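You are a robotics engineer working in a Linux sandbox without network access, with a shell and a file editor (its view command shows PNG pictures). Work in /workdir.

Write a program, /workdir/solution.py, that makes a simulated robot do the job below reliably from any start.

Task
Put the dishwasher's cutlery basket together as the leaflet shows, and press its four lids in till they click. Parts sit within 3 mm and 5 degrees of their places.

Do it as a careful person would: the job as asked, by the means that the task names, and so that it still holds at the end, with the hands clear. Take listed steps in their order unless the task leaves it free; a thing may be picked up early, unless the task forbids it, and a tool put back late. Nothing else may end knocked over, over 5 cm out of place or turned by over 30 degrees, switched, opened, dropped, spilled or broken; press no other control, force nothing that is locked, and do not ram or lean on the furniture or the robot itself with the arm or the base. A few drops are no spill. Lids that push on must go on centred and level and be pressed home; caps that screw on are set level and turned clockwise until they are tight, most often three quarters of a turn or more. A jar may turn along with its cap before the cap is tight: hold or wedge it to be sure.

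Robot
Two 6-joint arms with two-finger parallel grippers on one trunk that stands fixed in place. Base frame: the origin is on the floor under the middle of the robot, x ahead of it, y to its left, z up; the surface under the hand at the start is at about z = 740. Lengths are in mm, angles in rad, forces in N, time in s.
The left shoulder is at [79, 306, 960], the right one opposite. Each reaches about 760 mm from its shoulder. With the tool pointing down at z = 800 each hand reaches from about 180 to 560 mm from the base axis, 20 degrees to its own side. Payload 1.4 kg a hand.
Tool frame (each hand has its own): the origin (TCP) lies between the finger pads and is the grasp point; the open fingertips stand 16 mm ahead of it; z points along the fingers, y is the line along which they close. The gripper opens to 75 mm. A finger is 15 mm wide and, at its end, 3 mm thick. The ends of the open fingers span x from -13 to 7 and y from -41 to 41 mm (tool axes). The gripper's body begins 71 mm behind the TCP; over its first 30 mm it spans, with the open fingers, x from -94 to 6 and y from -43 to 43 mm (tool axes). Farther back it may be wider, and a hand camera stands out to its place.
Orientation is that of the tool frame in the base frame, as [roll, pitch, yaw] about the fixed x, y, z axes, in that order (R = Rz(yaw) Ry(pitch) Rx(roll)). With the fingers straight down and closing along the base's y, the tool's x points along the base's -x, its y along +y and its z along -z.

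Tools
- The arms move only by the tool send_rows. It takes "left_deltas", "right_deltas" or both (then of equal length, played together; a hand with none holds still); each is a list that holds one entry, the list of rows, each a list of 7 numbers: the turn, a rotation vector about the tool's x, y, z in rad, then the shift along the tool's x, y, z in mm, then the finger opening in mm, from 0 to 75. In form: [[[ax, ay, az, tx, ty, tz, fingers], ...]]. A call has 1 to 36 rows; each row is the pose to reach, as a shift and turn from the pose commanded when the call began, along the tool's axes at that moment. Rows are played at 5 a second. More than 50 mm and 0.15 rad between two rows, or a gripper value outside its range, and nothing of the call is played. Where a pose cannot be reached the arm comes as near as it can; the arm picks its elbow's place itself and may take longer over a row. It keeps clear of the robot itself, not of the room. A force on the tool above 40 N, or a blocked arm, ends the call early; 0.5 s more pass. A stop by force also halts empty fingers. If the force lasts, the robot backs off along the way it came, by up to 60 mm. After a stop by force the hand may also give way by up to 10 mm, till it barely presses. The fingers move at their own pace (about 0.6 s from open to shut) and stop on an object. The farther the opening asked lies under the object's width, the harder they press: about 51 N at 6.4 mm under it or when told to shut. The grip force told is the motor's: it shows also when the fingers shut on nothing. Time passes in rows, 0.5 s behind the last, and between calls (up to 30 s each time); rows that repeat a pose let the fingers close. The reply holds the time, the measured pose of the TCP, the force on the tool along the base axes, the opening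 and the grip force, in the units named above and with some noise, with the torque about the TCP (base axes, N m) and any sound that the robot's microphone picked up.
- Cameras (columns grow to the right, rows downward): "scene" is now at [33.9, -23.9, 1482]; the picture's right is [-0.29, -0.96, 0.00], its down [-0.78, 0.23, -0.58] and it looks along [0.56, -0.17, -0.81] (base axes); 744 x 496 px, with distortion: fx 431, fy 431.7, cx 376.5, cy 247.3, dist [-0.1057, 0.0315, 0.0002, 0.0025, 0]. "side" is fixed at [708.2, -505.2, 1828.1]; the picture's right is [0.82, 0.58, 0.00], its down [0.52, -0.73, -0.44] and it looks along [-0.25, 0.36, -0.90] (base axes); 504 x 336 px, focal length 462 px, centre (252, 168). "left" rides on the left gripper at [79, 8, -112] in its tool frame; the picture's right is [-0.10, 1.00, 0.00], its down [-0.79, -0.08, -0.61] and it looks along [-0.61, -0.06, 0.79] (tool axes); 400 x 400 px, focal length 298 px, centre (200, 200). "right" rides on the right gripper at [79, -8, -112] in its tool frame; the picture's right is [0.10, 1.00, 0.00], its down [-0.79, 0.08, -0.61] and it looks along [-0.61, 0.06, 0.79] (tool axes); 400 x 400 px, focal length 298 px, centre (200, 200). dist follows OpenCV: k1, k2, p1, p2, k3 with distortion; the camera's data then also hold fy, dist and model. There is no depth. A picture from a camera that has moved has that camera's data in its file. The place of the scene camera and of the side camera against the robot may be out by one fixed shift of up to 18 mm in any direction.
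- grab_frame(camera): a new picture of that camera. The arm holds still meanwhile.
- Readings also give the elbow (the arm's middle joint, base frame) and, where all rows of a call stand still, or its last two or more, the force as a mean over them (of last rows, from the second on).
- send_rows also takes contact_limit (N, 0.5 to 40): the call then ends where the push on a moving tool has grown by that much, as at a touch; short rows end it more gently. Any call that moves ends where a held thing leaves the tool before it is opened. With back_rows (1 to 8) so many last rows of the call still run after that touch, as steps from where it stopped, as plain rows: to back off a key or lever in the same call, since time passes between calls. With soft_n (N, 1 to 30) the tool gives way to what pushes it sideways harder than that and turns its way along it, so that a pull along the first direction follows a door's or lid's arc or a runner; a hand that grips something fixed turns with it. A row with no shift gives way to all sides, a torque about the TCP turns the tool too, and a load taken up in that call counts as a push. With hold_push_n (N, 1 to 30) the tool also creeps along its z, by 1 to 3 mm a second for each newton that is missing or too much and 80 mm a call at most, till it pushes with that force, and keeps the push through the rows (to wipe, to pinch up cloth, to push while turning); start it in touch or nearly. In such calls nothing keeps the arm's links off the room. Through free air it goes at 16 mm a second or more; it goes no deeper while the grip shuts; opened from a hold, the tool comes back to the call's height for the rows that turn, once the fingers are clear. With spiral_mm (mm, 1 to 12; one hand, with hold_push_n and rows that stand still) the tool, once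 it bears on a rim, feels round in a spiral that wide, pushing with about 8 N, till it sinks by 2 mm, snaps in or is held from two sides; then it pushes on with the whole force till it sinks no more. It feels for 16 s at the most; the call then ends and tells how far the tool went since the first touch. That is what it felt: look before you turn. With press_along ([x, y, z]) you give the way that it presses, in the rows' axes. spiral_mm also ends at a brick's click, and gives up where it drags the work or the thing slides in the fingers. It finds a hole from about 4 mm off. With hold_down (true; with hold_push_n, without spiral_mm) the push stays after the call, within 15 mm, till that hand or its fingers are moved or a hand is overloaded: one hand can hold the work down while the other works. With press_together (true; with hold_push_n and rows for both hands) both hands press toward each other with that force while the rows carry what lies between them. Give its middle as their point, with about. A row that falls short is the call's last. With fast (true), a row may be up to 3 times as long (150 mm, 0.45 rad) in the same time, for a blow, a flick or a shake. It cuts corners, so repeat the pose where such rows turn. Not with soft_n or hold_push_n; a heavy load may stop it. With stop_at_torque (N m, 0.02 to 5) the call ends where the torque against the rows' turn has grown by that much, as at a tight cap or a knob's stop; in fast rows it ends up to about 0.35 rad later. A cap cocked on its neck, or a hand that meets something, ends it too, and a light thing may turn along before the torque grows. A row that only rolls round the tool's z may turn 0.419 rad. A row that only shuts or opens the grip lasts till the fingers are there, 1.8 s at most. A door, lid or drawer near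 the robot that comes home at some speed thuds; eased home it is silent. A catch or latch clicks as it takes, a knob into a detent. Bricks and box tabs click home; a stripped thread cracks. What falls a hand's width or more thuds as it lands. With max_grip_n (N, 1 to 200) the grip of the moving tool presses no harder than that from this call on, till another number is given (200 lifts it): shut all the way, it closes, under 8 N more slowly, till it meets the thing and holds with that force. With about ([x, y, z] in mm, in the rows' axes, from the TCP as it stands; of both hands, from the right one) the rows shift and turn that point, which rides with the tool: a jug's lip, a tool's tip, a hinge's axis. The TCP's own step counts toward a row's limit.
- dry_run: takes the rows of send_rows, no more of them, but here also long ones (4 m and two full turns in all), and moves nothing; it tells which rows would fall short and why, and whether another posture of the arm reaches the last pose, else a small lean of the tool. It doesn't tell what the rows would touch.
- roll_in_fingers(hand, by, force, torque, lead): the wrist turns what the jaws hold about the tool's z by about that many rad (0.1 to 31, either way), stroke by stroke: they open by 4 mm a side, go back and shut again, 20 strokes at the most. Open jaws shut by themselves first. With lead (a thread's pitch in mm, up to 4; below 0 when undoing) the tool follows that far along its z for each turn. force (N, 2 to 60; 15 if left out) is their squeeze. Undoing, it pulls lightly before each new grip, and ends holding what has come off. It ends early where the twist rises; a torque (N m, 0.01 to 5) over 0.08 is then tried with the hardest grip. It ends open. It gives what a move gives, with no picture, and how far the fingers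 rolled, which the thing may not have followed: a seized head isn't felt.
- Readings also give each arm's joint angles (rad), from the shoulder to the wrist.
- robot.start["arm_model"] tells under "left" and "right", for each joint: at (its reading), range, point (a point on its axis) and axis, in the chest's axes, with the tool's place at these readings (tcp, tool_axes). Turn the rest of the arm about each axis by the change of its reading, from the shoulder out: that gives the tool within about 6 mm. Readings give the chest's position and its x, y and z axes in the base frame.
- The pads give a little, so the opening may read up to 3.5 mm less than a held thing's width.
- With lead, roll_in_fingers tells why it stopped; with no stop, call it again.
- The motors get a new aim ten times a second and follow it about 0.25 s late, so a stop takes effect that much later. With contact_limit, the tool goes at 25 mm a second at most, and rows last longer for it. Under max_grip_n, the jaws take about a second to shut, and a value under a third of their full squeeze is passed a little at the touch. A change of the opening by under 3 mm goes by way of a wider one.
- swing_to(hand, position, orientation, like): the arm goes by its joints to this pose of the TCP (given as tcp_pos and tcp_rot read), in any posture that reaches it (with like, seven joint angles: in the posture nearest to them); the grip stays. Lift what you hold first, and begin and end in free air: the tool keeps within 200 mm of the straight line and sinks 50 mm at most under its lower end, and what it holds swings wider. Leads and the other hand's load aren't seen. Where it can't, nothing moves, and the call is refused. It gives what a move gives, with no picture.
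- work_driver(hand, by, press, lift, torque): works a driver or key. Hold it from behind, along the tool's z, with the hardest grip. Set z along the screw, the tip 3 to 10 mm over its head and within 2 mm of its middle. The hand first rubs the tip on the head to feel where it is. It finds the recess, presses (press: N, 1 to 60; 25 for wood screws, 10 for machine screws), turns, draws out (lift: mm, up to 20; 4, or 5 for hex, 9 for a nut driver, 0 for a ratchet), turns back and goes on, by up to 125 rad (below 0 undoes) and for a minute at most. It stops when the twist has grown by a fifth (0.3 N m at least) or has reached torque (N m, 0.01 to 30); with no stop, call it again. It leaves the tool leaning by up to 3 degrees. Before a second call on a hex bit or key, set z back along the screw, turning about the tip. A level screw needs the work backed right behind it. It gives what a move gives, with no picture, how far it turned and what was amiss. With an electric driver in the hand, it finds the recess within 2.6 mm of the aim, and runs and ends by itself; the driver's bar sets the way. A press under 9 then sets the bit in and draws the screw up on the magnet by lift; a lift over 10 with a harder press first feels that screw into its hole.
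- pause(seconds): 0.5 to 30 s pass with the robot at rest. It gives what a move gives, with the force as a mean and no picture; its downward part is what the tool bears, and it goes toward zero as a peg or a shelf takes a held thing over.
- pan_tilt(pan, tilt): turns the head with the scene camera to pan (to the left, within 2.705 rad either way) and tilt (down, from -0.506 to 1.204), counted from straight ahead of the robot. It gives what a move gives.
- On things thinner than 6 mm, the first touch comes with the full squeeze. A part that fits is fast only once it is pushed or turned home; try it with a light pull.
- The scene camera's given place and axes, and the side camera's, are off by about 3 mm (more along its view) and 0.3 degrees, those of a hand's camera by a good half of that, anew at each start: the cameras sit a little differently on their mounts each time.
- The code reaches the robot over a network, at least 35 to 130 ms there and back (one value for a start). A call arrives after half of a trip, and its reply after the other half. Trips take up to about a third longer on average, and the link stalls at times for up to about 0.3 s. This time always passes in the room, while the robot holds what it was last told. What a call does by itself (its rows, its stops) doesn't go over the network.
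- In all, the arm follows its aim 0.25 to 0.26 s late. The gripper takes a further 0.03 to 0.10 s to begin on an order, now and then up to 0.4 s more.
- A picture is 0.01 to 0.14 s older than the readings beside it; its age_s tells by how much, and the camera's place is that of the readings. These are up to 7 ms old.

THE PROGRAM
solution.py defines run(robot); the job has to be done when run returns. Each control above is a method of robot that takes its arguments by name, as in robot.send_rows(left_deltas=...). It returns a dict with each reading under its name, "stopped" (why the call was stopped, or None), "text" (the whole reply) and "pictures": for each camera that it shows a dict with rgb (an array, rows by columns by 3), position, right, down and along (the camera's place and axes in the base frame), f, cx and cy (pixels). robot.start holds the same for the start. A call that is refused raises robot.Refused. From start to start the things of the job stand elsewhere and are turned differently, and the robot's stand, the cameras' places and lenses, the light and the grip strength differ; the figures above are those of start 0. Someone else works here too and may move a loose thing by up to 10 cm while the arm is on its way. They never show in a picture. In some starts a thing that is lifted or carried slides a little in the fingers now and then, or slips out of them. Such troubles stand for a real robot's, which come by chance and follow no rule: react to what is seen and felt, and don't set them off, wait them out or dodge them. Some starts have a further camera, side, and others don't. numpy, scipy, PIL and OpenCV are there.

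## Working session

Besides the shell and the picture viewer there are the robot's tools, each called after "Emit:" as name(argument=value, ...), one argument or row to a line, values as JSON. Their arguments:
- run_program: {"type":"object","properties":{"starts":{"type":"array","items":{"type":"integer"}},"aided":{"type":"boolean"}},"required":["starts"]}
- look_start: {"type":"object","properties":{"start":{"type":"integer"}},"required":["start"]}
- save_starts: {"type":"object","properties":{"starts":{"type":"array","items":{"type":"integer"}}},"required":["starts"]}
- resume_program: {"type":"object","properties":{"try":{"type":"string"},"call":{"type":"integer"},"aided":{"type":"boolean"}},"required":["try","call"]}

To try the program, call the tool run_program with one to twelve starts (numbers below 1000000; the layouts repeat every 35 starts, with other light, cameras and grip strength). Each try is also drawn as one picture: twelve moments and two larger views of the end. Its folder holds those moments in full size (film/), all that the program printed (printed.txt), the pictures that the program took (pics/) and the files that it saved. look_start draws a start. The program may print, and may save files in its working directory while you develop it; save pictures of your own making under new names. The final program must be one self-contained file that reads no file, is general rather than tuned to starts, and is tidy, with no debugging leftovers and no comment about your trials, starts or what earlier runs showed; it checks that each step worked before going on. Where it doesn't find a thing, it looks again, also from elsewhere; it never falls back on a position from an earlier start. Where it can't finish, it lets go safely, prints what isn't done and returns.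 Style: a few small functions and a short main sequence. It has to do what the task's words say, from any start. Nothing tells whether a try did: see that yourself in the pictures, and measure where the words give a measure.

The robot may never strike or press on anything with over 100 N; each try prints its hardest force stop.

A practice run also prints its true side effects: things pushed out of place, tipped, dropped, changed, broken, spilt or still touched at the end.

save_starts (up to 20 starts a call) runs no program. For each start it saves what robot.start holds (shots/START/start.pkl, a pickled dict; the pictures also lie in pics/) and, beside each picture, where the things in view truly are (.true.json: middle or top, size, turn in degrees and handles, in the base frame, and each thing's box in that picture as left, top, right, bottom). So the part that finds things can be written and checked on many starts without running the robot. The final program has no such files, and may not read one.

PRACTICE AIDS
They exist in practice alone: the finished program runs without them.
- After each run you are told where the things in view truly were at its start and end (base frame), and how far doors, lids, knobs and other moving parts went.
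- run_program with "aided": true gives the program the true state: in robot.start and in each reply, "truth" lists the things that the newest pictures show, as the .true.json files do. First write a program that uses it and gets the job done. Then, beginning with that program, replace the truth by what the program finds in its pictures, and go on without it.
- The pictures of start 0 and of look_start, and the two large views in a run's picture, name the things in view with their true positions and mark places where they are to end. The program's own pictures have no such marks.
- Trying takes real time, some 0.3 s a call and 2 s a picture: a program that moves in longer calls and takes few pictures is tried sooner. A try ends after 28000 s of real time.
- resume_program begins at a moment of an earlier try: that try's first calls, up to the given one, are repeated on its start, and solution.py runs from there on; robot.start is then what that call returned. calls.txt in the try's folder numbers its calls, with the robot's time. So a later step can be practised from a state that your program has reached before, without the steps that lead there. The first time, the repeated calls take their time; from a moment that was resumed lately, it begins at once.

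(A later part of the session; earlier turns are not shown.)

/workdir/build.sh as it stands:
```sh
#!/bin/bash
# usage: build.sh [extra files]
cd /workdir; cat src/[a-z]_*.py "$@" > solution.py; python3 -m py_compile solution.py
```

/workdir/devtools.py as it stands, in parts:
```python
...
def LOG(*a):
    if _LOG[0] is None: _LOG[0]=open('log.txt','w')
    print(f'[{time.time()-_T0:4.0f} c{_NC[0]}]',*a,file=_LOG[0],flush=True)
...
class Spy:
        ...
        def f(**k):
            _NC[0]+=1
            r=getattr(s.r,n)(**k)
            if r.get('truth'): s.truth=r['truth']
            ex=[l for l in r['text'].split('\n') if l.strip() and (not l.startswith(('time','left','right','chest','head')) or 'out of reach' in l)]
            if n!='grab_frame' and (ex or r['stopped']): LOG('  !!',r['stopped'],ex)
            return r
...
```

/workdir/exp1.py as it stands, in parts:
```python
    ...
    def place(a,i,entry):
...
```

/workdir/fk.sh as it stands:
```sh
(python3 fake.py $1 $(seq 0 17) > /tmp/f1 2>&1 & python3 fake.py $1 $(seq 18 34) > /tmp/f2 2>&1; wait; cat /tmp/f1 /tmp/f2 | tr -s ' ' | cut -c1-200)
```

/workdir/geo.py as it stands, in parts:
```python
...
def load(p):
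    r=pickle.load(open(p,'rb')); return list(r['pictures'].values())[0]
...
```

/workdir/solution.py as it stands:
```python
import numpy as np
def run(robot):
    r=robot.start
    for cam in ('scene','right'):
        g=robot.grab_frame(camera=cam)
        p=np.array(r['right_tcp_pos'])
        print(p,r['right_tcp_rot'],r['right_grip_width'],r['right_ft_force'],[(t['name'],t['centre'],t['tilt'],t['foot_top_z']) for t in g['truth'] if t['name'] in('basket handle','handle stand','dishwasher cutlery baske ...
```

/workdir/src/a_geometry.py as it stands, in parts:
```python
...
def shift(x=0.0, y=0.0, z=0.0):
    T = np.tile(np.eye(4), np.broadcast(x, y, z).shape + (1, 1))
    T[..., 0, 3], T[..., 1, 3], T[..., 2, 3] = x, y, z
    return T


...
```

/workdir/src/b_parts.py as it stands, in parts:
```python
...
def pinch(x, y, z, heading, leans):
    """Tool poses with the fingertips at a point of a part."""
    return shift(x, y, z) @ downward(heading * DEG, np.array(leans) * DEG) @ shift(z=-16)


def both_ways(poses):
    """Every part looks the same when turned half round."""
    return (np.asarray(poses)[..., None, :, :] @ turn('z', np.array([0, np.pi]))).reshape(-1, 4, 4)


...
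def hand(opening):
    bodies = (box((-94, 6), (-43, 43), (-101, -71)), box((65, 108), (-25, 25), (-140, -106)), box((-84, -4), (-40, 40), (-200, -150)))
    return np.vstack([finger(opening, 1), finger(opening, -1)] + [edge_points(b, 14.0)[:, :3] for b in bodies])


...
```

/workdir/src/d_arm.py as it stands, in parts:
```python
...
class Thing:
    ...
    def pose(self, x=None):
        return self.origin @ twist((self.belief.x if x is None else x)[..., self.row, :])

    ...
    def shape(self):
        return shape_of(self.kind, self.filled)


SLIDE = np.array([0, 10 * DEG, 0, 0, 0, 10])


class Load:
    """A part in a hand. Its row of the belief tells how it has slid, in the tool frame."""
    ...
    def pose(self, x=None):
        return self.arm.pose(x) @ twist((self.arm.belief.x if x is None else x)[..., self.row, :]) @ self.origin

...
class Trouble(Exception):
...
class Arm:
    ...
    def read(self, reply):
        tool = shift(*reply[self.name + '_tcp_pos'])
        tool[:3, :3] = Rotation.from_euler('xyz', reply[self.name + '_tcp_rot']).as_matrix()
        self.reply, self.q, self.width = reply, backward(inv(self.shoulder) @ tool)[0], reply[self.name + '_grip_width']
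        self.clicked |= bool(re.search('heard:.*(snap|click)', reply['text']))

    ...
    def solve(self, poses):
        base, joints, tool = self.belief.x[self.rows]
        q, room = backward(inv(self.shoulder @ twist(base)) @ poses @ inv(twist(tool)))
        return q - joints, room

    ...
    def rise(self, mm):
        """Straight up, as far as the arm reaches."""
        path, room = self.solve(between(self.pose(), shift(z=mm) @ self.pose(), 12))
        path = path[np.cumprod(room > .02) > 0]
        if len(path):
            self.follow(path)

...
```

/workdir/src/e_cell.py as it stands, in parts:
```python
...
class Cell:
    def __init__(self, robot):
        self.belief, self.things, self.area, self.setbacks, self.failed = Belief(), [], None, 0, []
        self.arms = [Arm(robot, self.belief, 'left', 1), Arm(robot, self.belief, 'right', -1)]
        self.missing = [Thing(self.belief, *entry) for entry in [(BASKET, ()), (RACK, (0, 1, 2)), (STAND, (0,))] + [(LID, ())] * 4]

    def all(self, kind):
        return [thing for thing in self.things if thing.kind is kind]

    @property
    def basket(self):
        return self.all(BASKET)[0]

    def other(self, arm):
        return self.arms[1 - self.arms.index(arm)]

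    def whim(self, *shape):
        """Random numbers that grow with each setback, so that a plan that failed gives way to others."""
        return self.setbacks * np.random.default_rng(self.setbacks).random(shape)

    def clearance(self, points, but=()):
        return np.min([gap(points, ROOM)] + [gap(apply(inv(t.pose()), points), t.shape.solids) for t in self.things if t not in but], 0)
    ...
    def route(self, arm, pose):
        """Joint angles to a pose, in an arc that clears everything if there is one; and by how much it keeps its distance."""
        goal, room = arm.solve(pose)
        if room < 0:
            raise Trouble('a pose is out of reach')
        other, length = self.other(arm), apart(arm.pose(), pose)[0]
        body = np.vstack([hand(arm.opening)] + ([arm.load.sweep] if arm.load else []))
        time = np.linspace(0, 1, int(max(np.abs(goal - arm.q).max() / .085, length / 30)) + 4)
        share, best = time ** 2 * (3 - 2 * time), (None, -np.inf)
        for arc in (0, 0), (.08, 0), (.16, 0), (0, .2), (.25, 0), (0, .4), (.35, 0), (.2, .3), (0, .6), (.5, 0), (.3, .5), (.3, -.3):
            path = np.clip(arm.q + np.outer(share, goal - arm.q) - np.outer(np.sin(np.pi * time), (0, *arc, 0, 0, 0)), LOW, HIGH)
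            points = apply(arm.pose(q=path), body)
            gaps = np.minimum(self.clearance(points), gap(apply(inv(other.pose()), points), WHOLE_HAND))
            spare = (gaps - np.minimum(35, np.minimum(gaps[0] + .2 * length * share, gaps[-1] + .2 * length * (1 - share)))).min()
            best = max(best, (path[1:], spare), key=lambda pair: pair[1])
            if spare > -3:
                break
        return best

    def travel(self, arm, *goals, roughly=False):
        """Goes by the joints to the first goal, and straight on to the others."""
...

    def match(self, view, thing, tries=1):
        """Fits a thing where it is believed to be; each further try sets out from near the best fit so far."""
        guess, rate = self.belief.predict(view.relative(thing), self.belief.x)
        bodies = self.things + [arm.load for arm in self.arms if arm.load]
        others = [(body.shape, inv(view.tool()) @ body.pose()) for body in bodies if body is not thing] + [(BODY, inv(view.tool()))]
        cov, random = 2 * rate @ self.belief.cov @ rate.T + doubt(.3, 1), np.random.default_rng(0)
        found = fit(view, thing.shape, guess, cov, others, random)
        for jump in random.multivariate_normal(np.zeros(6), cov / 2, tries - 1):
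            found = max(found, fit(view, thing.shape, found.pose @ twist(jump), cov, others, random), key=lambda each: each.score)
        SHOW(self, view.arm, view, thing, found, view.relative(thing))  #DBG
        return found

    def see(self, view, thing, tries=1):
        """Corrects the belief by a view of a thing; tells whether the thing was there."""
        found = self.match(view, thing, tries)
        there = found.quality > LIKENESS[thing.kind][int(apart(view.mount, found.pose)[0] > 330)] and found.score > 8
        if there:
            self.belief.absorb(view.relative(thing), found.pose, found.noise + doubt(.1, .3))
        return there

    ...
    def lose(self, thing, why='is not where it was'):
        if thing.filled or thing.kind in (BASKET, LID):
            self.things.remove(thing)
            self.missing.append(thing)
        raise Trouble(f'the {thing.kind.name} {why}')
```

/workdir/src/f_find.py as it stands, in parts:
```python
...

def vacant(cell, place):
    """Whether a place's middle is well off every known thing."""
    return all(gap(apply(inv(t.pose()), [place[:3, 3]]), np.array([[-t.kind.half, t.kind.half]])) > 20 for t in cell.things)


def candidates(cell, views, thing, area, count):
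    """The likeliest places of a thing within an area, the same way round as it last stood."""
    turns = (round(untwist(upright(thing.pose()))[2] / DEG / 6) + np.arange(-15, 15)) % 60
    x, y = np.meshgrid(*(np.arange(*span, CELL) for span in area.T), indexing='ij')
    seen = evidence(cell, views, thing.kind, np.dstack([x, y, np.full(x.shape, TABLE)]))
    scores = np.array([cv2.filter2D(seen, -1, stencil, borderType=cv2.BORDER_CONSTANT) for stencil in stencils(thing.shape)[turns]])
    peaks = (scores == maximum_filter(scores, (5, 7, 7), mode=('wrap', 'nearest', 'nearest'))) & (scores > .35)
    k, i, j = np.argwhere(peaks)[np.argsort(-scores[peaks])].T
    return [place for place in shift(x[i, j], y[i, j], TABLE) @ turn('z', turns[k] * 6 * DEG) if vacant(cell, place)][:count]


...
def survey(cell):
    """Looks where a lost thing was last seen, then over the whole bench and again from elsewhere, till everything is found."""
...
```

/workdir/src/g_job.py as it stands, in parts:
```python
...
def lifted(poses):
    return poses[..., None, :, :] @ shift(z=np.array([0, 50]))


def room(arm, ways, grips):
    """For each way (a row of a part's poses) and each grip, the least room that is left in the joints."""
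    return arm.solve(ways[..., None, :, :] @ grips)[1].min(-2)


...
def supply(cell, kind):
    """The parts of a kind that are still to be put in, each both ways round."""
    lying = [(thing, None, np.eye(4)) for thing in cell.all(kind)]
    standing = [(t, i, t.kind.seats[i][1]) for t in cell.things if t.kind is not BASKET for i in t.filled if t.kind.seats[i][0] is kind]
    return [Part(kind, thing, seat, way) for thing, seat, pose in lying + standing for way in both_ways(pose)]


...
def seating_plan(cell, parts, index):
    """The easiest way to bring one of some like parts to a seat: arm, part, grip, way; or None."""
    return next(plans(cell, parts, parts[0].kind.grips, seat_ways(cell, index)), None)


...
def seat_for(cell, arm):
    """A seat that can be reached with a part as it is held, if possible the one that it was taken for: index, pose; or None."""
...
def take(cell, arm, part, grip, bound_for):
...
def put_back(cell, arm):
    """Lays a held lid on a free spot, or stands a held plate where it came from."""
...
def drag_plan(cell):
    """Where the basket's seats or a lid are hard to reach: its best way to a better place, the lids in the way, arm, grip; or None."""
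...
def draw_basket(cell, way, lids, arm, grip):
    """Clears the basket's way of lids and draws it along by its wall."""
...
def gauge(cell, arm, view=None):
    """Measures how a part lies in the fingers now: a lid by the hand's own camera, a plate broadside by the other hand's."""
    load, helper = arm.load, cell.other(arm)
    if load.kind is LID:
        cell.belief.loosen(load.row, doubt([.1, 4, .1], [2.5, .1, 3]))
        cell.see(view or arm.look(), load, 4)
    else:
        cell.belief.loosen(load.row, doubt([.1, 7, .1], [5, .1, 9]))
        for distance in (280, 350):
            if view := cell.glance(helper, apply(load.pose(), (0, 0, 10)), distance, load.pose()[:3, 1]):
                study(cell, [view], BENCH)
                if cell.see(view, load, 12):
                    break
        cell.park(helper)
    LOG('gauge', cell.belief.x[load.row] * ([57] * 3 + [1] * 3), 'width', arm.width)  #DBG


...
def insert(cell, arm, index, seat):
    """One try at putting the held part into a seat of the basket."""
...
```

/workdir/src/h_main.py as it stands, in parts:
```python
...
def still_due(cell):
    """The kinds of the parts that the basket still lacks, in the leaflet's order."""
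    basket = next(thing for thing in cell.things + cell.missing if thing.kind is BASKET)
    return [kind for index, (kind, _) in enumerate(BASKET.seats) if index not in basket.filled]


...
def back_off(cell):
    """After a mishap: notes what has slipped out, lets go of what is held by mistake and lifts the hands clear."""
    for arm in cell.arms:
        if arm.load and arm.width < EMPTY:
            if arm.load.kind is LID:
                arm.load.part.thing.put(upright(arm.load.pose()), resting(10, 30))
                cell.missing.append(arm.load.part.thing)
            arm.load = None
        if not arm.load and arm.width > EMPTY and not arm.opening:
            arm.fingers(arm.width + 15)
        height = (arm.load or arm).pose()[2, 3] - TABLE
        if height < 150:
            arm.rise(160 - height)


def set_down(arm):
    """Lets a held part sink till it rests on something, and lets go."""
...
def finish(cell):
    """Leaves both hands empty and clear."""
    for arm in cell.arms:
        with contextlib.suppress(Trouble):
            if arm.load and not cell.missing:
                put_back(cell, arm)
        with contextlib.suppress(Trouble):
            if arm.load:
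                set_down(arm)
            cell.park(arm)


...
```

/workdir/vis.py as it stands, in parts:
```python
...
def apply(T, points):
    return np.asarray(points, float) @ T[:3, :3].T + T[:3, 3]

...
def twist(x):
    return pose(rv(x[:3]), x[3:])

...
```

```bash
cd /workdir && python3 - <<'E'
def sub(p,old,new):
    s=open(p).read()
    assert s.count(old)==1,(p,old,s.count(old))
    open(p,'w').write(s.replace(old,new))
sub('src/d_arm.py','''    @property
    def sweep(self):
        """Points on the part in the tool frame, both as it is held and as it would hang after a slide."""
        return apply(twist(np.outer((0, 1), SLIDE)) @ inv(self.grip), self.shape.skin).reshape(-1, 3)
''','''    def slid(self, *amounts):
        """The part's poses, from where it is believed to be, after sliding down in the fingers by so many times 10 degrees and mm."""
        return self.grip @ twist(np.outer(amounts, (0, 10 * DEG, 0, 0, 0, 10))) @ inv(self.grip)
''')
sub('src/d_arm.py',"""SLIDE = np.array([0, 10 * DEG, 0, 0, 0, 10])


""","")
sub('src/e_cell.py',"""        body = np.vstack([hand(arm.opening)] + ([arm.load.sweep] if arm.load else []))
""","""        body = np.vstack([hand(arm.opening), *(apply(inv(arm.load.grip) @ arm.load.slid(0, 1), arm.load.shape.skin) if arm.load else ())])
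""")
sub('src/e_cell.py','''    def match(self, view, thing, tries=1):
        """Fits a thing where it is believed to be; each further try sets out from near the best fit so far."""''','''    def match(self, view, thing, tries=1, starts=(np.eye(4),)):
        """Fits a thing from some starts about its believed pose; each further try sets out from near the best fit so far."""''')
sub('src/e_cell.py',"""        found = fit(view, thing.shape, guess, cov, others, random)
""","""        found = max((fit(view, thing.shape, guess @ start, cov, others, random) for start in starts), key=lambda each: each.score)
""")
sub('src/e_cell.py',"""    def see(self, view, thing, tries=1):""","""    def see(self, view, thing, *search):""")
sub('src/e_cell.py',"found = self.match(view, thing, tries)","found = self.match(view, thing, *search)")
sub('src/g_job.py',"cell.see(view, load, 12)","cell.see(view, load, 9, load.slid(0, .5, 1, 1.5, 2, 2.5))")
sub('src/e_cell.py',"""    @property
    def basket(self):
        return self.all(BASKET)[0]

""","")
sub('src/e_cell.py',"""[(LID, ())] * 4]
""","""[(LID, ())] * 4]
        self.basket = self.missing[0]
""")
sub('src/e_cell.py',"        if thing.filled or thing.kind in (BASKET, LID):","        if thing in self.things and (thing.filled or thing.kind in (BASKET, LID)):")
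sub('src/h_main.py',"""    basket = next(thing for thing in cell.things + cell.missing if thing.kind is BASKET)
    return [kind for index, (kind, _) in enumerate(BASKET.seats) if index not in basket.filled]""","""    return [kind for index, (kind, _) in enumerate(BASKET.seats) if index not in cell.basket.filled]""")
sub('src/h_main.py',"            if arm.load and not cell.missing:","            if arm.load:")
sub('src/h_main.py',"""            arm.rise(160 - height)
""","""            arm.rise(160 - height)
        if arm.load:
            gauge(cell, arm)
""")
sub('src/h_main.py','''lets go of what is held by mistake and lifts the hands clear."""''','''lets go of what is held by mistake, lifts the hands clear and checks their hold."""''')
sub('src/f_find.py','''def vacant(cell, place):
    """Whether a place's middle is well off every known thing."""
    return all(gap(apply(inv(t.pose()), [place[:3, 3]]), np.array([[-t.kind.half, t.kind.half]])) > 20 for t in cell.things)
''','''def vacant(cell, kind, place):
    """Whether a place's middle is well off every known thing; a lid may have been pushed away by a larger one."""
    return all(gap(apply(inv(t.pose()), [place[:3, 3]]), np.array([[-t.kind.half, t.kind.half]])) > 20
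               for t in cell.things if kind is LID or t.kind is not LID)
''')
sub('src/f_find.py',"if vacant(cell, place)]","if vacant(cell, thing.kind, place)]")
E
cat > exp8.py <<'E'


def run(robot):
    spy=Spy(robot);cell=Cell(spy);out=[]
    def truth(arm,tag):
        for cam in ('scene',):
            g=spy.grab_frame(camera=cam)
            h=[t for t in g['truth'] if t['name']=='basket handle']
            if h:
                P=arm.load.pose();c=apply(P,(0,0,66.75));tilt=np.degrees(np.arccos(min(P[2,2],1)))
                return round(c[2]-h[0]['centre'][2]),round(h[0]['tilt']-tilt)
    variants={'A':(pinch(-75,0,66,0,(20,25,30)),3),'B':(pinch(0,0,106,0,range(5,41,5)),9)}
    n=0
    try:
        survey(cell)
        for i in range(16):
            name='BA'[i%2];grips,HANDLE.width=variants[name]
            try:
                if cell.missing: survey(cell)
                opts=[(room(arm,lifted(p.thing.pose()@p.pose),g[None])[0],k,arm,p,g) for arm in cell.arms for p in supply(cell,HANDLE) for k,g in enumerate(grips)]
                r,_,arm,part,grip=max(opts,key=lambda o:o[0])
                if r<.03: out.append(name+' far');continue
                take(cell,arm,part,grip,3);a=truth(arm,'up')
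                there=shift(-70,150*-arm.side,0)@arm.pose()
                if arm.solve(there)[1]<.03: there=shift(-90,100*-arm.side,-10)@arm.pose()
                cell.travel(arm,there);b=truth(arm,'moved')
                spy.pause(seconds=8);c=truth(arm,'still')
                out.append(f'{name}{a}{b}{c}'.replace(' ',''))
                put_back(cell,arm)
            except Trouble as t:
                out.append(f'<{name} {t}>')
                if 'slipped' in str(t): break
                back_off(cell)
                for arm in cell.arms:
                    if arm.load: put_back(cell,arm)
    except Exception as e:
        out.append(repr(e));LOG(traceback.format_exc())
    LOG('RESULT',' '.join(out))
E
./build.sh devtools.py exp8.py; bash fk.sh 101 | tail
```

```text
24 ok 12s ['r 612.8,-19.7,17.8>475,-25,60 n2 e0.08', 'r 481.9,-24.5,61.2>460,-25,90 n0 e0.22'] aside 9 rooms 0.11 spare -10.2
```

Emit:
run_program(
  starts=[1015,68,24,1,27,1021],
  aided=true,
)

```text
start 1015: the program ran to its end; ended at 340 s after 167 calls; force stops 0; side effects: cb spine is still touched; picture: runs/034_start1015/film.png
truly, at the start (base frame, mm): dishwasher cutlery basket middle [560.0, -107.0, 787.0], turned -95.0 degrees; basket divider middle [535.0, 136.0, 787.0], turned 9.0 degrees; basket divider middle [542.0, 97.0, 787.0], turned 9.0 degrees; basket divider middle [548.0, 57.0, 787.0], turned 9.0 degrees; basket handle middle [528.0, -315.0, 813.0], turned 27.0 degrees; slotted basket lid middle [314.0, 127.0, 751.0], turned -176.0 degrees; slotted basket lid middle [417.0, -120.0, 751.0], turned -117.0 degrees; slotted basket lid middle [350.0, -226.0, 751.0], turned 9.0 degrees; slotted basket lid middle [372.0, -321.0, 751.0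], turned 4.0 degrees; gear cover middle [328.0, 451.0, 752.0], turned -90.0 degrees; toothed window arm middle [324.0, 280.0, 746.0], turned -88.0 degrees; bronze foot bearing middle [425.0, 406.0, 746.0], turned -90.0 degrees; thumb nut middle [425.0, 466.0, 747.0], turned -90.0 degrees; toothed window arm middle [408.0, 280.0, 746.0], turned -93.0 degrees; handle stand middle [528.0, -315.0, 751.0], turned 27.0 degrees; spacer ring middle [500.0, 261.0, 744.0], turned -90.0 degrees
truly, at the end (base frame, mm): dishwasher cutlery basket middle [560.0, -107.0, 787.0], turned -95.0 degrees; basket divider middle [535.0, 136.0, 787.0], turned 9.0 degrees; basket divider middle [542.0, 97.0, 787.0], turned 9.0 degrees; basket divider middle [548.0, 57.0, 787.0], turned 9.0 degrees; basket handle middle [523.0, -312.0, 834.0], turned 26.0 degrees; slotted basket lid middle [314.0, 127.0, 751.0], turned -176.0 degrees; slotted basket lid middle [417.0, -120.0, 751.0], turned -117.0 degrees; slotted basket lid middle [350.0, -226.0, 751.0], turned 9.0 degrees; slotted basket lid middle [372.0, -321.0, 751.0], turned 4.0 degrees; handle stand middle [526.0, -311.0, 751.0], turned 26.0 degrees; gear cover middle [328.0, 451.0, 752.0], turned -90.0 degrees; bamboo linen tray middle [500.0, -555.0, 762.0], turned -90.0 degrees; toothed window arm middle [324.0, 280.0, 746.0], turned -88.0 degrees; bronze foot bearing middle [425.0, 406.0, 746.0], turned -90.0 degrees; leaflet middle [754.0, -120.0, 873.0], turned -90.0 degrees; thumb nut middle [425.0, 466.0, 747.0], turned -90.0 degrees

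start 68: the program ran to its end; ended at 874 s after 450 calls; force stops 0; side effects: none; picture: runs/034_start68/film.png
truly, at the start (base frame, mm): dishwasher cutlery basket middle [445.0, -48.0, 787.0], turned 62.0 degrees; basket divider middle [331.0, 235.0, 787.0], turned -17.0 degrees; basket divider middle [320.0, 196.0, 787.0], turned -17.0 degrees; basket divider middle [308.0, 158.0, 787.0], turned -17.0 degrees; basket handle middle [395.0, -230.0, 813.0], turned -9.0 degrees; slotted basket lid middle [205.0, 223.0, 751.0], turned 71.0 degrees; slotted basket lid middle [238.0, 33.0, 751.0], turned 162.0 degrees; slotted basket lid middle [233.0, -96.0, 751.0], turned 38.0 degrees; slotted basket lid middle [231.0, -214.0, 751.0], turned 36.0 degrees; handle stand middle [395.0, -230.0, 751.0], turned -9.0 degrees; divider stand middle [320.0, 196.0, 751.0], turned -17.0 degrees; bamboo linen tray middle [400.0, -455.0, 762.0], turned -90.0 degrees; spacer ring middle [400.0, 303.0, 744.0], turned -90.0 degrees; track shoe middle [460.0, 303.0, 746.0], turned -90.0 degrees; spacer ring middle [400.0, 361.0, 744.0], turned -90.0 degrees; toothed window arm middle [308.0, 380.0, 746.0], turned -93.0 degrees
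truly, at the end (base frame, mm): dishwasher cutlery basket middle [445.0, -48.0, 787.0], turned 63.0 degrees; basket divider middle [331.0, 235.0, 787.0], turned -17.0 degrees; basket divider middle [320.0, 196.0, 787.0], turned -17.0 degrees; basket divider middle [308.0, 158.0, 787.0], turned -17.0 degrees; basket handle middle [397.0, -194.0, 805.0], turned -10.0 degrees; slotted basket lid middle [205.0, 223.0, 751.0], turned 71.0 degrees; slotted basket lid middle [238.0, 33.0, 751.0], turned 162.0 degrees; slotted basket lid middle [233.0, -96.0, 751.0], turned 38.0 degrees; slotted basket lid middle [231.0, -214.0, 751.0], turned 36.0 degrees; handle stand middle [395.0, -233.0, 751.0], turned -10.0 degrees; toothed window arm middle [224.0, 380.0, 746.0], turned -88.0 degrees; toothed window arm middle [308.0, 380.0, 746.0], turned -93.0 degrees; gear cover middle [228.0, 551.0, 752.0], turned -90.0 degrees; spacer ring middle [400.0, 361.0, 744.0], turned -90.0 degrees; spacer ring middle [400.0, 303.0, 744.0], turned -90.0 degrees; thumb nut middle [325.0, 566.0, 747.0], turned -90.0 degrees

start 24: the program ran to its end; ended at 111 s after 49 calls; force stops 0; side effects: cb spine is still touched; picture: runs/034_start24/film.png
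truly, at the start (base frame, mm): dishwasher cutlery basket middle [615.0, -19.0, 787.0], turned 20.0 degrees; basket divider middle [553.0, 218.0, 787.0], turned 0.0 degrees; basket divider middle [553.0, 178.0, 787.0], turned 0.0 degrees; basket divider middle [553.0, 138.0, 787.0], turned 0.0 degrees; basket handle middle [545.0, -178.0, 813.0], turned 14.0 degrees; slotted basket lid middle [435.0, 283.0, 751.0], turned -60.0 degrees; slotted basket lid middle [421.0, 127.0, 751.0], turned -171.0 degrees; slotted basket lid middle [437.0, -26.0, 751.0], turned -90.0 degrees; slotted basket lid middle [399.0, -173.0, 751.0], turned -105.0 degrees; toothed window arm middle [424.0, 430.0, 746.0], turned -88.0 degrees; gear cover middle [428.0, 601.0, 752.0], turned -90.0 degrees; handle stand middle [545.0, -178.0, 751.0], turned 14.0 degrees; toothed window arm middle [508.0, 430.0, 746.0], turned -93.0 degrees; bronze foot bearing middle [525.0, 556.0, 746.0], turned -90.0 degrees; thumb nut middle [525.0, 616.0, 747.0], turned -90.0 degrees; spacer ring middle [600.0, 411.0, 744.0], turned -90.0 degrees
truly, at the end (base frame, mm): dishwasher cutlery basket middle [615.0, -19.0, 787.0], turned 20.0 degrees; basket divider middle [553.0, 218.0, 787.0], turned 0.0 degrees; basket divider middle [553.0, 178.0, 787.0], turned 0.0 degrees; basket divider middle [553.0, 138.0, 787.0], turned 0.0 degrees; basket handle middle [542.0, -181.0, 833.0], turned 14.0 degrees; slotted basket lid middle [435.0, 283.0, 751.0], turned -60.0 degrees; slotted basket lid middle [421.0, 127.0, 751.0], turned -171.0 degrees; slotted basket lid middle [437.0, -26.0, 751.0], turned -90.0 degrees; slotted basket lid middle [399.0, -173.0, 751.0], turned -105.0 degrees; handle stand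 middle [545.0, -178.0, 751.0], turned 14.0 degrees; bamboo linen tray middle [600.0, -405.0, 762.0], turned -90.0 degrees; toothed window arm middle [424.0, 430.0, 746.0], turned -88.0 degrees; gear cover middle [428.0, 601.0, 752.0], turned -90.0 degrees; toothed window arm middle [508.0, 430.0, 746.0], turned -93.0 degrees; divider stand middle [553.0, 178.0, 751.0], turned 0.0 degrees; leaflet middle [862.0, 23.0, 873.0], turned -92.0 degrees

start 1: the program ran to its end; ended at 830 s after 422 calls; force stops 0; side effects: none; picture: runs/034_start1/film.png
truly, at the start (base frame, mm): dishwasher cutlery basket middle [430.0, -94.0, 787.0], turned 34.0 degrees; basket divider middle [415.0, 136.0, 787.0], turned 4.0 degrees; basket divider middle [418.0, 96.0, 787.0], turned 4.0 degrees; basket divider middle [421.0, 56.0, 787.0], turned 4.0 degrees; basket handle middle [438.0, -308.0, 813.0], turned 0.0 degrees; slotted basket lid middle [209.0, -135.0, 751.0], turned -16.0 degrees; slotted basket lid middle [231.0, 149.0, 751.0], turned -131.0 degrees; slotted basket lid middle [223.0, 34.0, 751.0], turned 98.0 degrees; slotted basket lid middle [274.0, -276.0, 751.0], turned -119.0 degrees; handle stand middle [438.0, -308.0, 751.0], turned 0.0 degrees; divider stand middle [418.0, 96.0, 751.0], turned 4.0 degrees; spacer ring middle [400.0, 253.0, 744.0], turned -90.0 degrees; bamboo linen tray middle [400.0, -505.0, 762.0], turned -90.0 degrees; track shoe middle [460.0, 253.0, 746.0], turned -90.0 degrees; spacer ring middle [400.0, 311.0, 744.0], turned -90.0 degrees; toothed window arm middle [308.0, 330.0, 746.0], turned -93.0 degrees
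truly, at the end (base frame, mm): dishwasher cutlery basket middle [428.0, -92.0, 787.0], turned 32.0 degrees; basket divider middle [415.0, 136.0, 787.0], turned 4.0 degrees; basket divider middle [418.0, 96.0, 787.0], turned 4.0 degrees; basket divider middle [421.0, 56.0, 787.0], turned 4.0 degrees; basket handle middle [444.0, -240.0, 756.0], turned -1.0 degrees; slotted basket lid middle [209.0, -135.0, 751.0], turned -16.0 degrees; slotted basket lid middle [231.0, 149.0, 751.0], turned -131.0 degrees; slotted basket lid middle [223.0, 34.0, 751.0], turned 98.0 degrees; slotted basket lid middle [274.0, -276.0, 751.0], turned -119.0 degrees; handle stand middle [439.0, -310.0, 751.0], turned -2.0 degrees; bamboo linen tray middle [400.0, -505.0, 762.0], turned -90.0 degrees; gear cover middle [228.0, 501.0, 752.0], turned -90.0 degrees; toothed window arm middle [224.0, 330.0, 746.0], turned -88.0 degrees; toothed window arm middle [308.0, 330.0, 746.0], turned -93.0 degrees; thumb nut middle [325.0, 516.0, 747.0], turned -90.0 degrees; gear top plate middle [228.0, 701.0, 748.0], turned -92.0 degrees

start 27: the program ran to its end; ended at 376 s after 204 calls; force stops 0; side effects: none; picture: runs/034_start27/film.png
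truly, at the start (base frame, mm): dishwasher cutlery basket middle [508.0, -135.0, 787.0], turned 11.0 degrees; basket divider middle [570.0, 196.0, 787.0], turned -2.0 degrees; basket divider middle [568.0, 156.0, 787.0], turned -2.0 degrees; basket divider middle [567.0, 116.0, 787.0], turned -2.0 degrees; basket handle middle [519.0, -296.0, 813.0], turned -15.0 degrees; slotted basket lid middle [341.0, 2.0, 751.0], turned 170.0 degrees; slotted basket lid middle [471.0, 21.0, 751.0], turned -151.0 degrees; slotted basket lid middle [330.0, -93.0, 751.0], turned -171.0 degrees; slotted basket lid middle [335.0, -287.0, 751.0], turned -155.0 degrees; gear cover middle [328.0, 501.0, 752.0], turned -90.0 degrees; toothed window arm middle [324.0, 330.0, 746.0], turned -88.0 degrees; toothed window arm middle [408.0, 330.0, 746.0], turned -93.0 degrees; bronze foot bearing middle [425.0, 456.0, 746.0], turned -90.0 degrees; thumb nut middle [425.0, 516.0, 747.0], turned -90.0 degrees; handle stand middle [519.0, -296.0, 751.0], turned -15.0 degrees; spacer ring middle [500.0, 311.0, 744.0], turned -90.0 degrees
truly, at the end (base frame, mm): dishwasher cutlery basket middle [507.0, -134.0, 787.0], turned 11.0 degrees; basket divider middle [570.0, 196.0, 787.0], turned -2.0 degrees; basket divider middle [568.0, 156.0, 787.0], turned -2.0 degrees; basket divider middle [567.0, 116.0, 787.0], turned -2.0 degrees; basket handle middle [435.0, -274.0, 773.0], turned -7.0 degrees; slotted basket lid middle [341.0, 2.0, 751.0], turned 170.0 degrees; slotted basket lid middle [471.0, 21.0, 751.0], turned -151.0 degrees; slotted basket lid middle [330.0, -93.0, 751.0], turned -171.0 degrees; slotted basket lid middle [331.0, -288.0, 751.0], turned -155.0 degrees; toothed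 window arm middle [324.0, 330.0, 746.0], turned -88.0 degrees; gear cover middle [328.0, 501.0, 752.0], turned -90.0 degrees; toothed window arm middle [408.0, 330.0, 746.0], turned -93.0 degrees; bronze foot bearing middle [425.0, 456.0, 746.0], turned -90.0 degrees; thumb nut middle [425.0, 516.0, 747.0], turned -90.0 degrees; handle stand middle [516.0, -303.0, 751.0], turned -16.0 degrees; spacer ring middle [500.0, 311.0, 744.0], turned -90.0 degrees

start 1021: the program ran to its end; ended at 1088 s after 548 calls; force stops 0; side effects: none; picture: runs/034_start1021/film.png
truly, at the start (base frame, mm): dishwasher cutlery basket middle [513.0, -12.0, 787.0], turned 93.0 degrees; basket divider middle [523.0, 243.0, 787.0], turned -1.0 degrees; basket divider middle [522.0, 203.0, 787.0], turned -1.0 degrees; basket divider middle [521.0, 163.0, 787.0], turned -1.0 degrees; basket handle middle [429.0, -224.0, 813.0], turned -29.0 degrees; slotted basket lid middle [385.0, 106.0, 751.0], turned -61.0 degrees; slotted basket lid middle [384.0, -52.0, 751.0], turned 73.0 degrees; slotted basket lid middle [279.0, -95.0, 751.0], turned 160.0 degrees; slotted basket lid middle [274.0, -233.0, 751.0], turned 141.0 degrees; toothed window arm middle [274.0, 380.0, 746.0], turned -88.0 degrees; gear cover middle [278.0, 551.0, 752.0], turned -90.0 degrees; toothed window arm middle [358.0, 380.0, 746.0], turned -93.0 degrees; bronze foot bearing middle [375.0, 506.0, 746.0], turned -90.0 degrees; thumb nut middle [375.0, 566.0, 747.0], turned -90.0 degrees; spacer ring middle [450.0, 361.0, 744.0], turned -90.0 degrees; handle stand middle [429.0, -224.0, 751.0], turned -29.0 degrees
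truly, at the end (base frame, mm): dishwasher cutlery basket middle [515.0, -7.0, 787.0], turned 94.0 degrees; basket divider middle [523.0, 243.0, 787.0], turned -1.0 degrees; basket divider middle [522.0, 203.0, 787.0], turned -1.0 degrees; basket divider middle [521.0, 163.0, 787.0], turned -1.0 degrees; basket handle middle [428.0, -215.0, 763.0], turned -6.0 degrees; slotted basket lid middle [385.0, 106.0, 751.0], turned -61.0 degrees; slotted basket lid middle [384.0, -52.0, 751.0], turned 73.0 degrees; slotted basket lid middle [279.0, -95.0, 751.0], turned 160.0 degrees; slotted basket lid middle [274.0, -233.0, 751.0], turned 141.0 degrees; toothed window arm middle [274.0, 380.0, 746.0], turned -88.0 degrees; handle stand middle [427.0, -228.0, 751.0], turned -30.0 degrees; toothed window arm middle [358.0, 380.0, 746.0], turned -93.0 degrees; gear cover middle [278.0, 551.0, 752.0], turned -90.0 degrees; bronze foot bearing middle [375.0, 506.0, 746.0], turned -90.0 degrees; bamboo linen tray middle [450.0, -455.0, 762.0], turned -90.0 degrees; thumb nut middle [375.0, 566.0, 747.0], turned -90.0 degrees
```

```bash
cd /workdir && for s in 1015 68 24 1 27 1021; do echo "$s: $(grep -h RESULT runs/034_start$s/log.txt | cut -c18-700)"; done
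```

```text
1015: T B(0,0)(0,0)(1,0) A(0,0)(0,0)(0,0) B(1,0)(0,1)(0,1) A(1,0)(4,3)(5,3) B(1,2)(1,2)(1,2) <B the stand is not where it was> Trouble('the stand is not where it was')
68: T B(1,0)(2,-1)(2,-1) A(1,0)(1,0)(1,0) <B the stand is not where it was> <A the stand is not where it was> <B the stand is not where it was> <A the right arm was stopped on its way> <B the stand is not where it was> <A the right arm was stopped on its way> <B the stand is not where it was> <A the right arm was stopped on its way> <B the stand is not where it was> <A the stand was not found> <B the stand was not found> <A the stand was not found> <B the stand was not found> <A the stand was not found>
24:  B(0,0)(7,1)(7,1) <B the stand is not where it was> Trouble('the stand is not where it was')
1: T B(4,0)(4,0)(5,1) A(6,4)(6,3)(7,3) <B the stand is not where it was> <A the stand is not where it was> <B the stand is not where it was> <A the stand is not where it was> <B the stand is not where it was> <A the stand is not where it was> <B the stand is not where it was> <A the stand is not where it was> <B the stand is not where it was> <A the stand is not where it was> <B the stand is not where it was> <A the stand is not where it was> <B the stand is not where it was> <A the stand is not where it was>
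27: T B(-1,1)(-1,0)(0,0) <B the stand is not where it was> A(0,0)(4,3)(5,3) B(0,1)(0,0)(0,0) A(0,0)(-1,-1)(0,-1) B(0,0)(1,1)(1,1) <A the handle slipped out of the right hand>
1021: T B(0,0)(2,1)(2,1) A(-1,0)(1,0)(1,0) <B the stand is not where it was> <A the right arm was stopped on its way> <B the stand is not where it was> <A the stand is not where it was> <B the stand is not where it was> <A the right arm was stopped on its way> <B the stand is not where it was> <A the stand is not where it was> <B the stand is not where it was> <A the stand was not found> <B the stand was not found> <A the stand is not where it was> <B the stand is not where it was> <A the right arm was stopped on its way>
```

```bash
cd /workdir && grep -l "Load handle\|Load divider" runs/02[4589]_start*/log.txt | while read f; do if grep -q "plan [a-z]* \(handle\|divider\)" $f; then n=$(grep -c "grasp \(rack\|stand\)" $f); [ $n -gt 4 ] && echo "$f $n"; fi; done; cat > exp8.py <<'E'


def run(robot):
    spy=Spy(robot);cell=Cell(spy);out=[]
    def truth(arm):
        g=spy.grab_frame(camera='scene')
        h=[t for t in g['truth'] if t['name']=='basket handle']
        if h:
            P=arm.load.pose();c=apply(P,(0,0,66.75));tilt=np.degrees(np.arccos(min(P[2,2],1)))
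            return f"{c[2]-h[0]['centre'][2]:.0f}/{h[0]['tilt']-tilt:.0f}"
    variants={'A':(pinch(-75,0,66,0,(20,25,30)),3),'B':(pinch(0,0,106,0,range(5,41,5)),9)}
    def attempt(f):
        for _ in range(6):
            try:
                if cell.missing: survey(cell)
                return f()
            except Trouble as t:
                out.append(f'<{t}>');LOG('TROUBLE',t)
                if 'slipped' in str(t): raise
                back_off(cell)
        raise Trouble('gave up')
    def drags():
        while plan:=drag_plan(cell): draw_basket(cell,*plan)
    def seat():
        arm=next(a for a in cell.arms if a.load)
        while arm.load and arm.load.tries<4:
            insert(cell,arm,*seat_for(cell,arm))
            if arm.load: out.append('retry')
    try:
        attempt(drags)
        attempt(lambda:take(cell,*seating_plan(cell,supply(cell,HANDLE),3)[:3],3));attempt(seat)
        for i in range(20):
            name='BA'[i%2];grips,HANDLE.width=variants[name]
            parts=[Part(HANDLE,cell.basket,3,w) for w in both_ways(BASKET.seats[3][1])]
            opts=[(room(arm,cell.basket.pose()@p.pose@shift(z=np.array([0,150])),g[None])[0],k,arm,p,g) for arm in cell.arms for p in parts for k,g in enumerate(grips)]
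            r,_,arm,part,grip=max(opts,key=lambda o:o[0])
            if r<.03: out.append(name+'far');continue
            out.append(name)
            attempt(lambda:take(cell,arm,part,grip,3));a=truth(arm)
            there=shift(-40,150*arm.side,0)@arm.pose()
            cell.travel(arm,there);b=truth(arm)
            out[-1]+=f' {a} {b};'
            attempt(seat)
            if arm.load: break
    except Exception as e:
        out.append(repr(e));LOG(traceback.format_exc())
    LOG('RESULT',' '.join(out))
E
./build.sh devtools.py exp8.py
```

```text
(no output)
```

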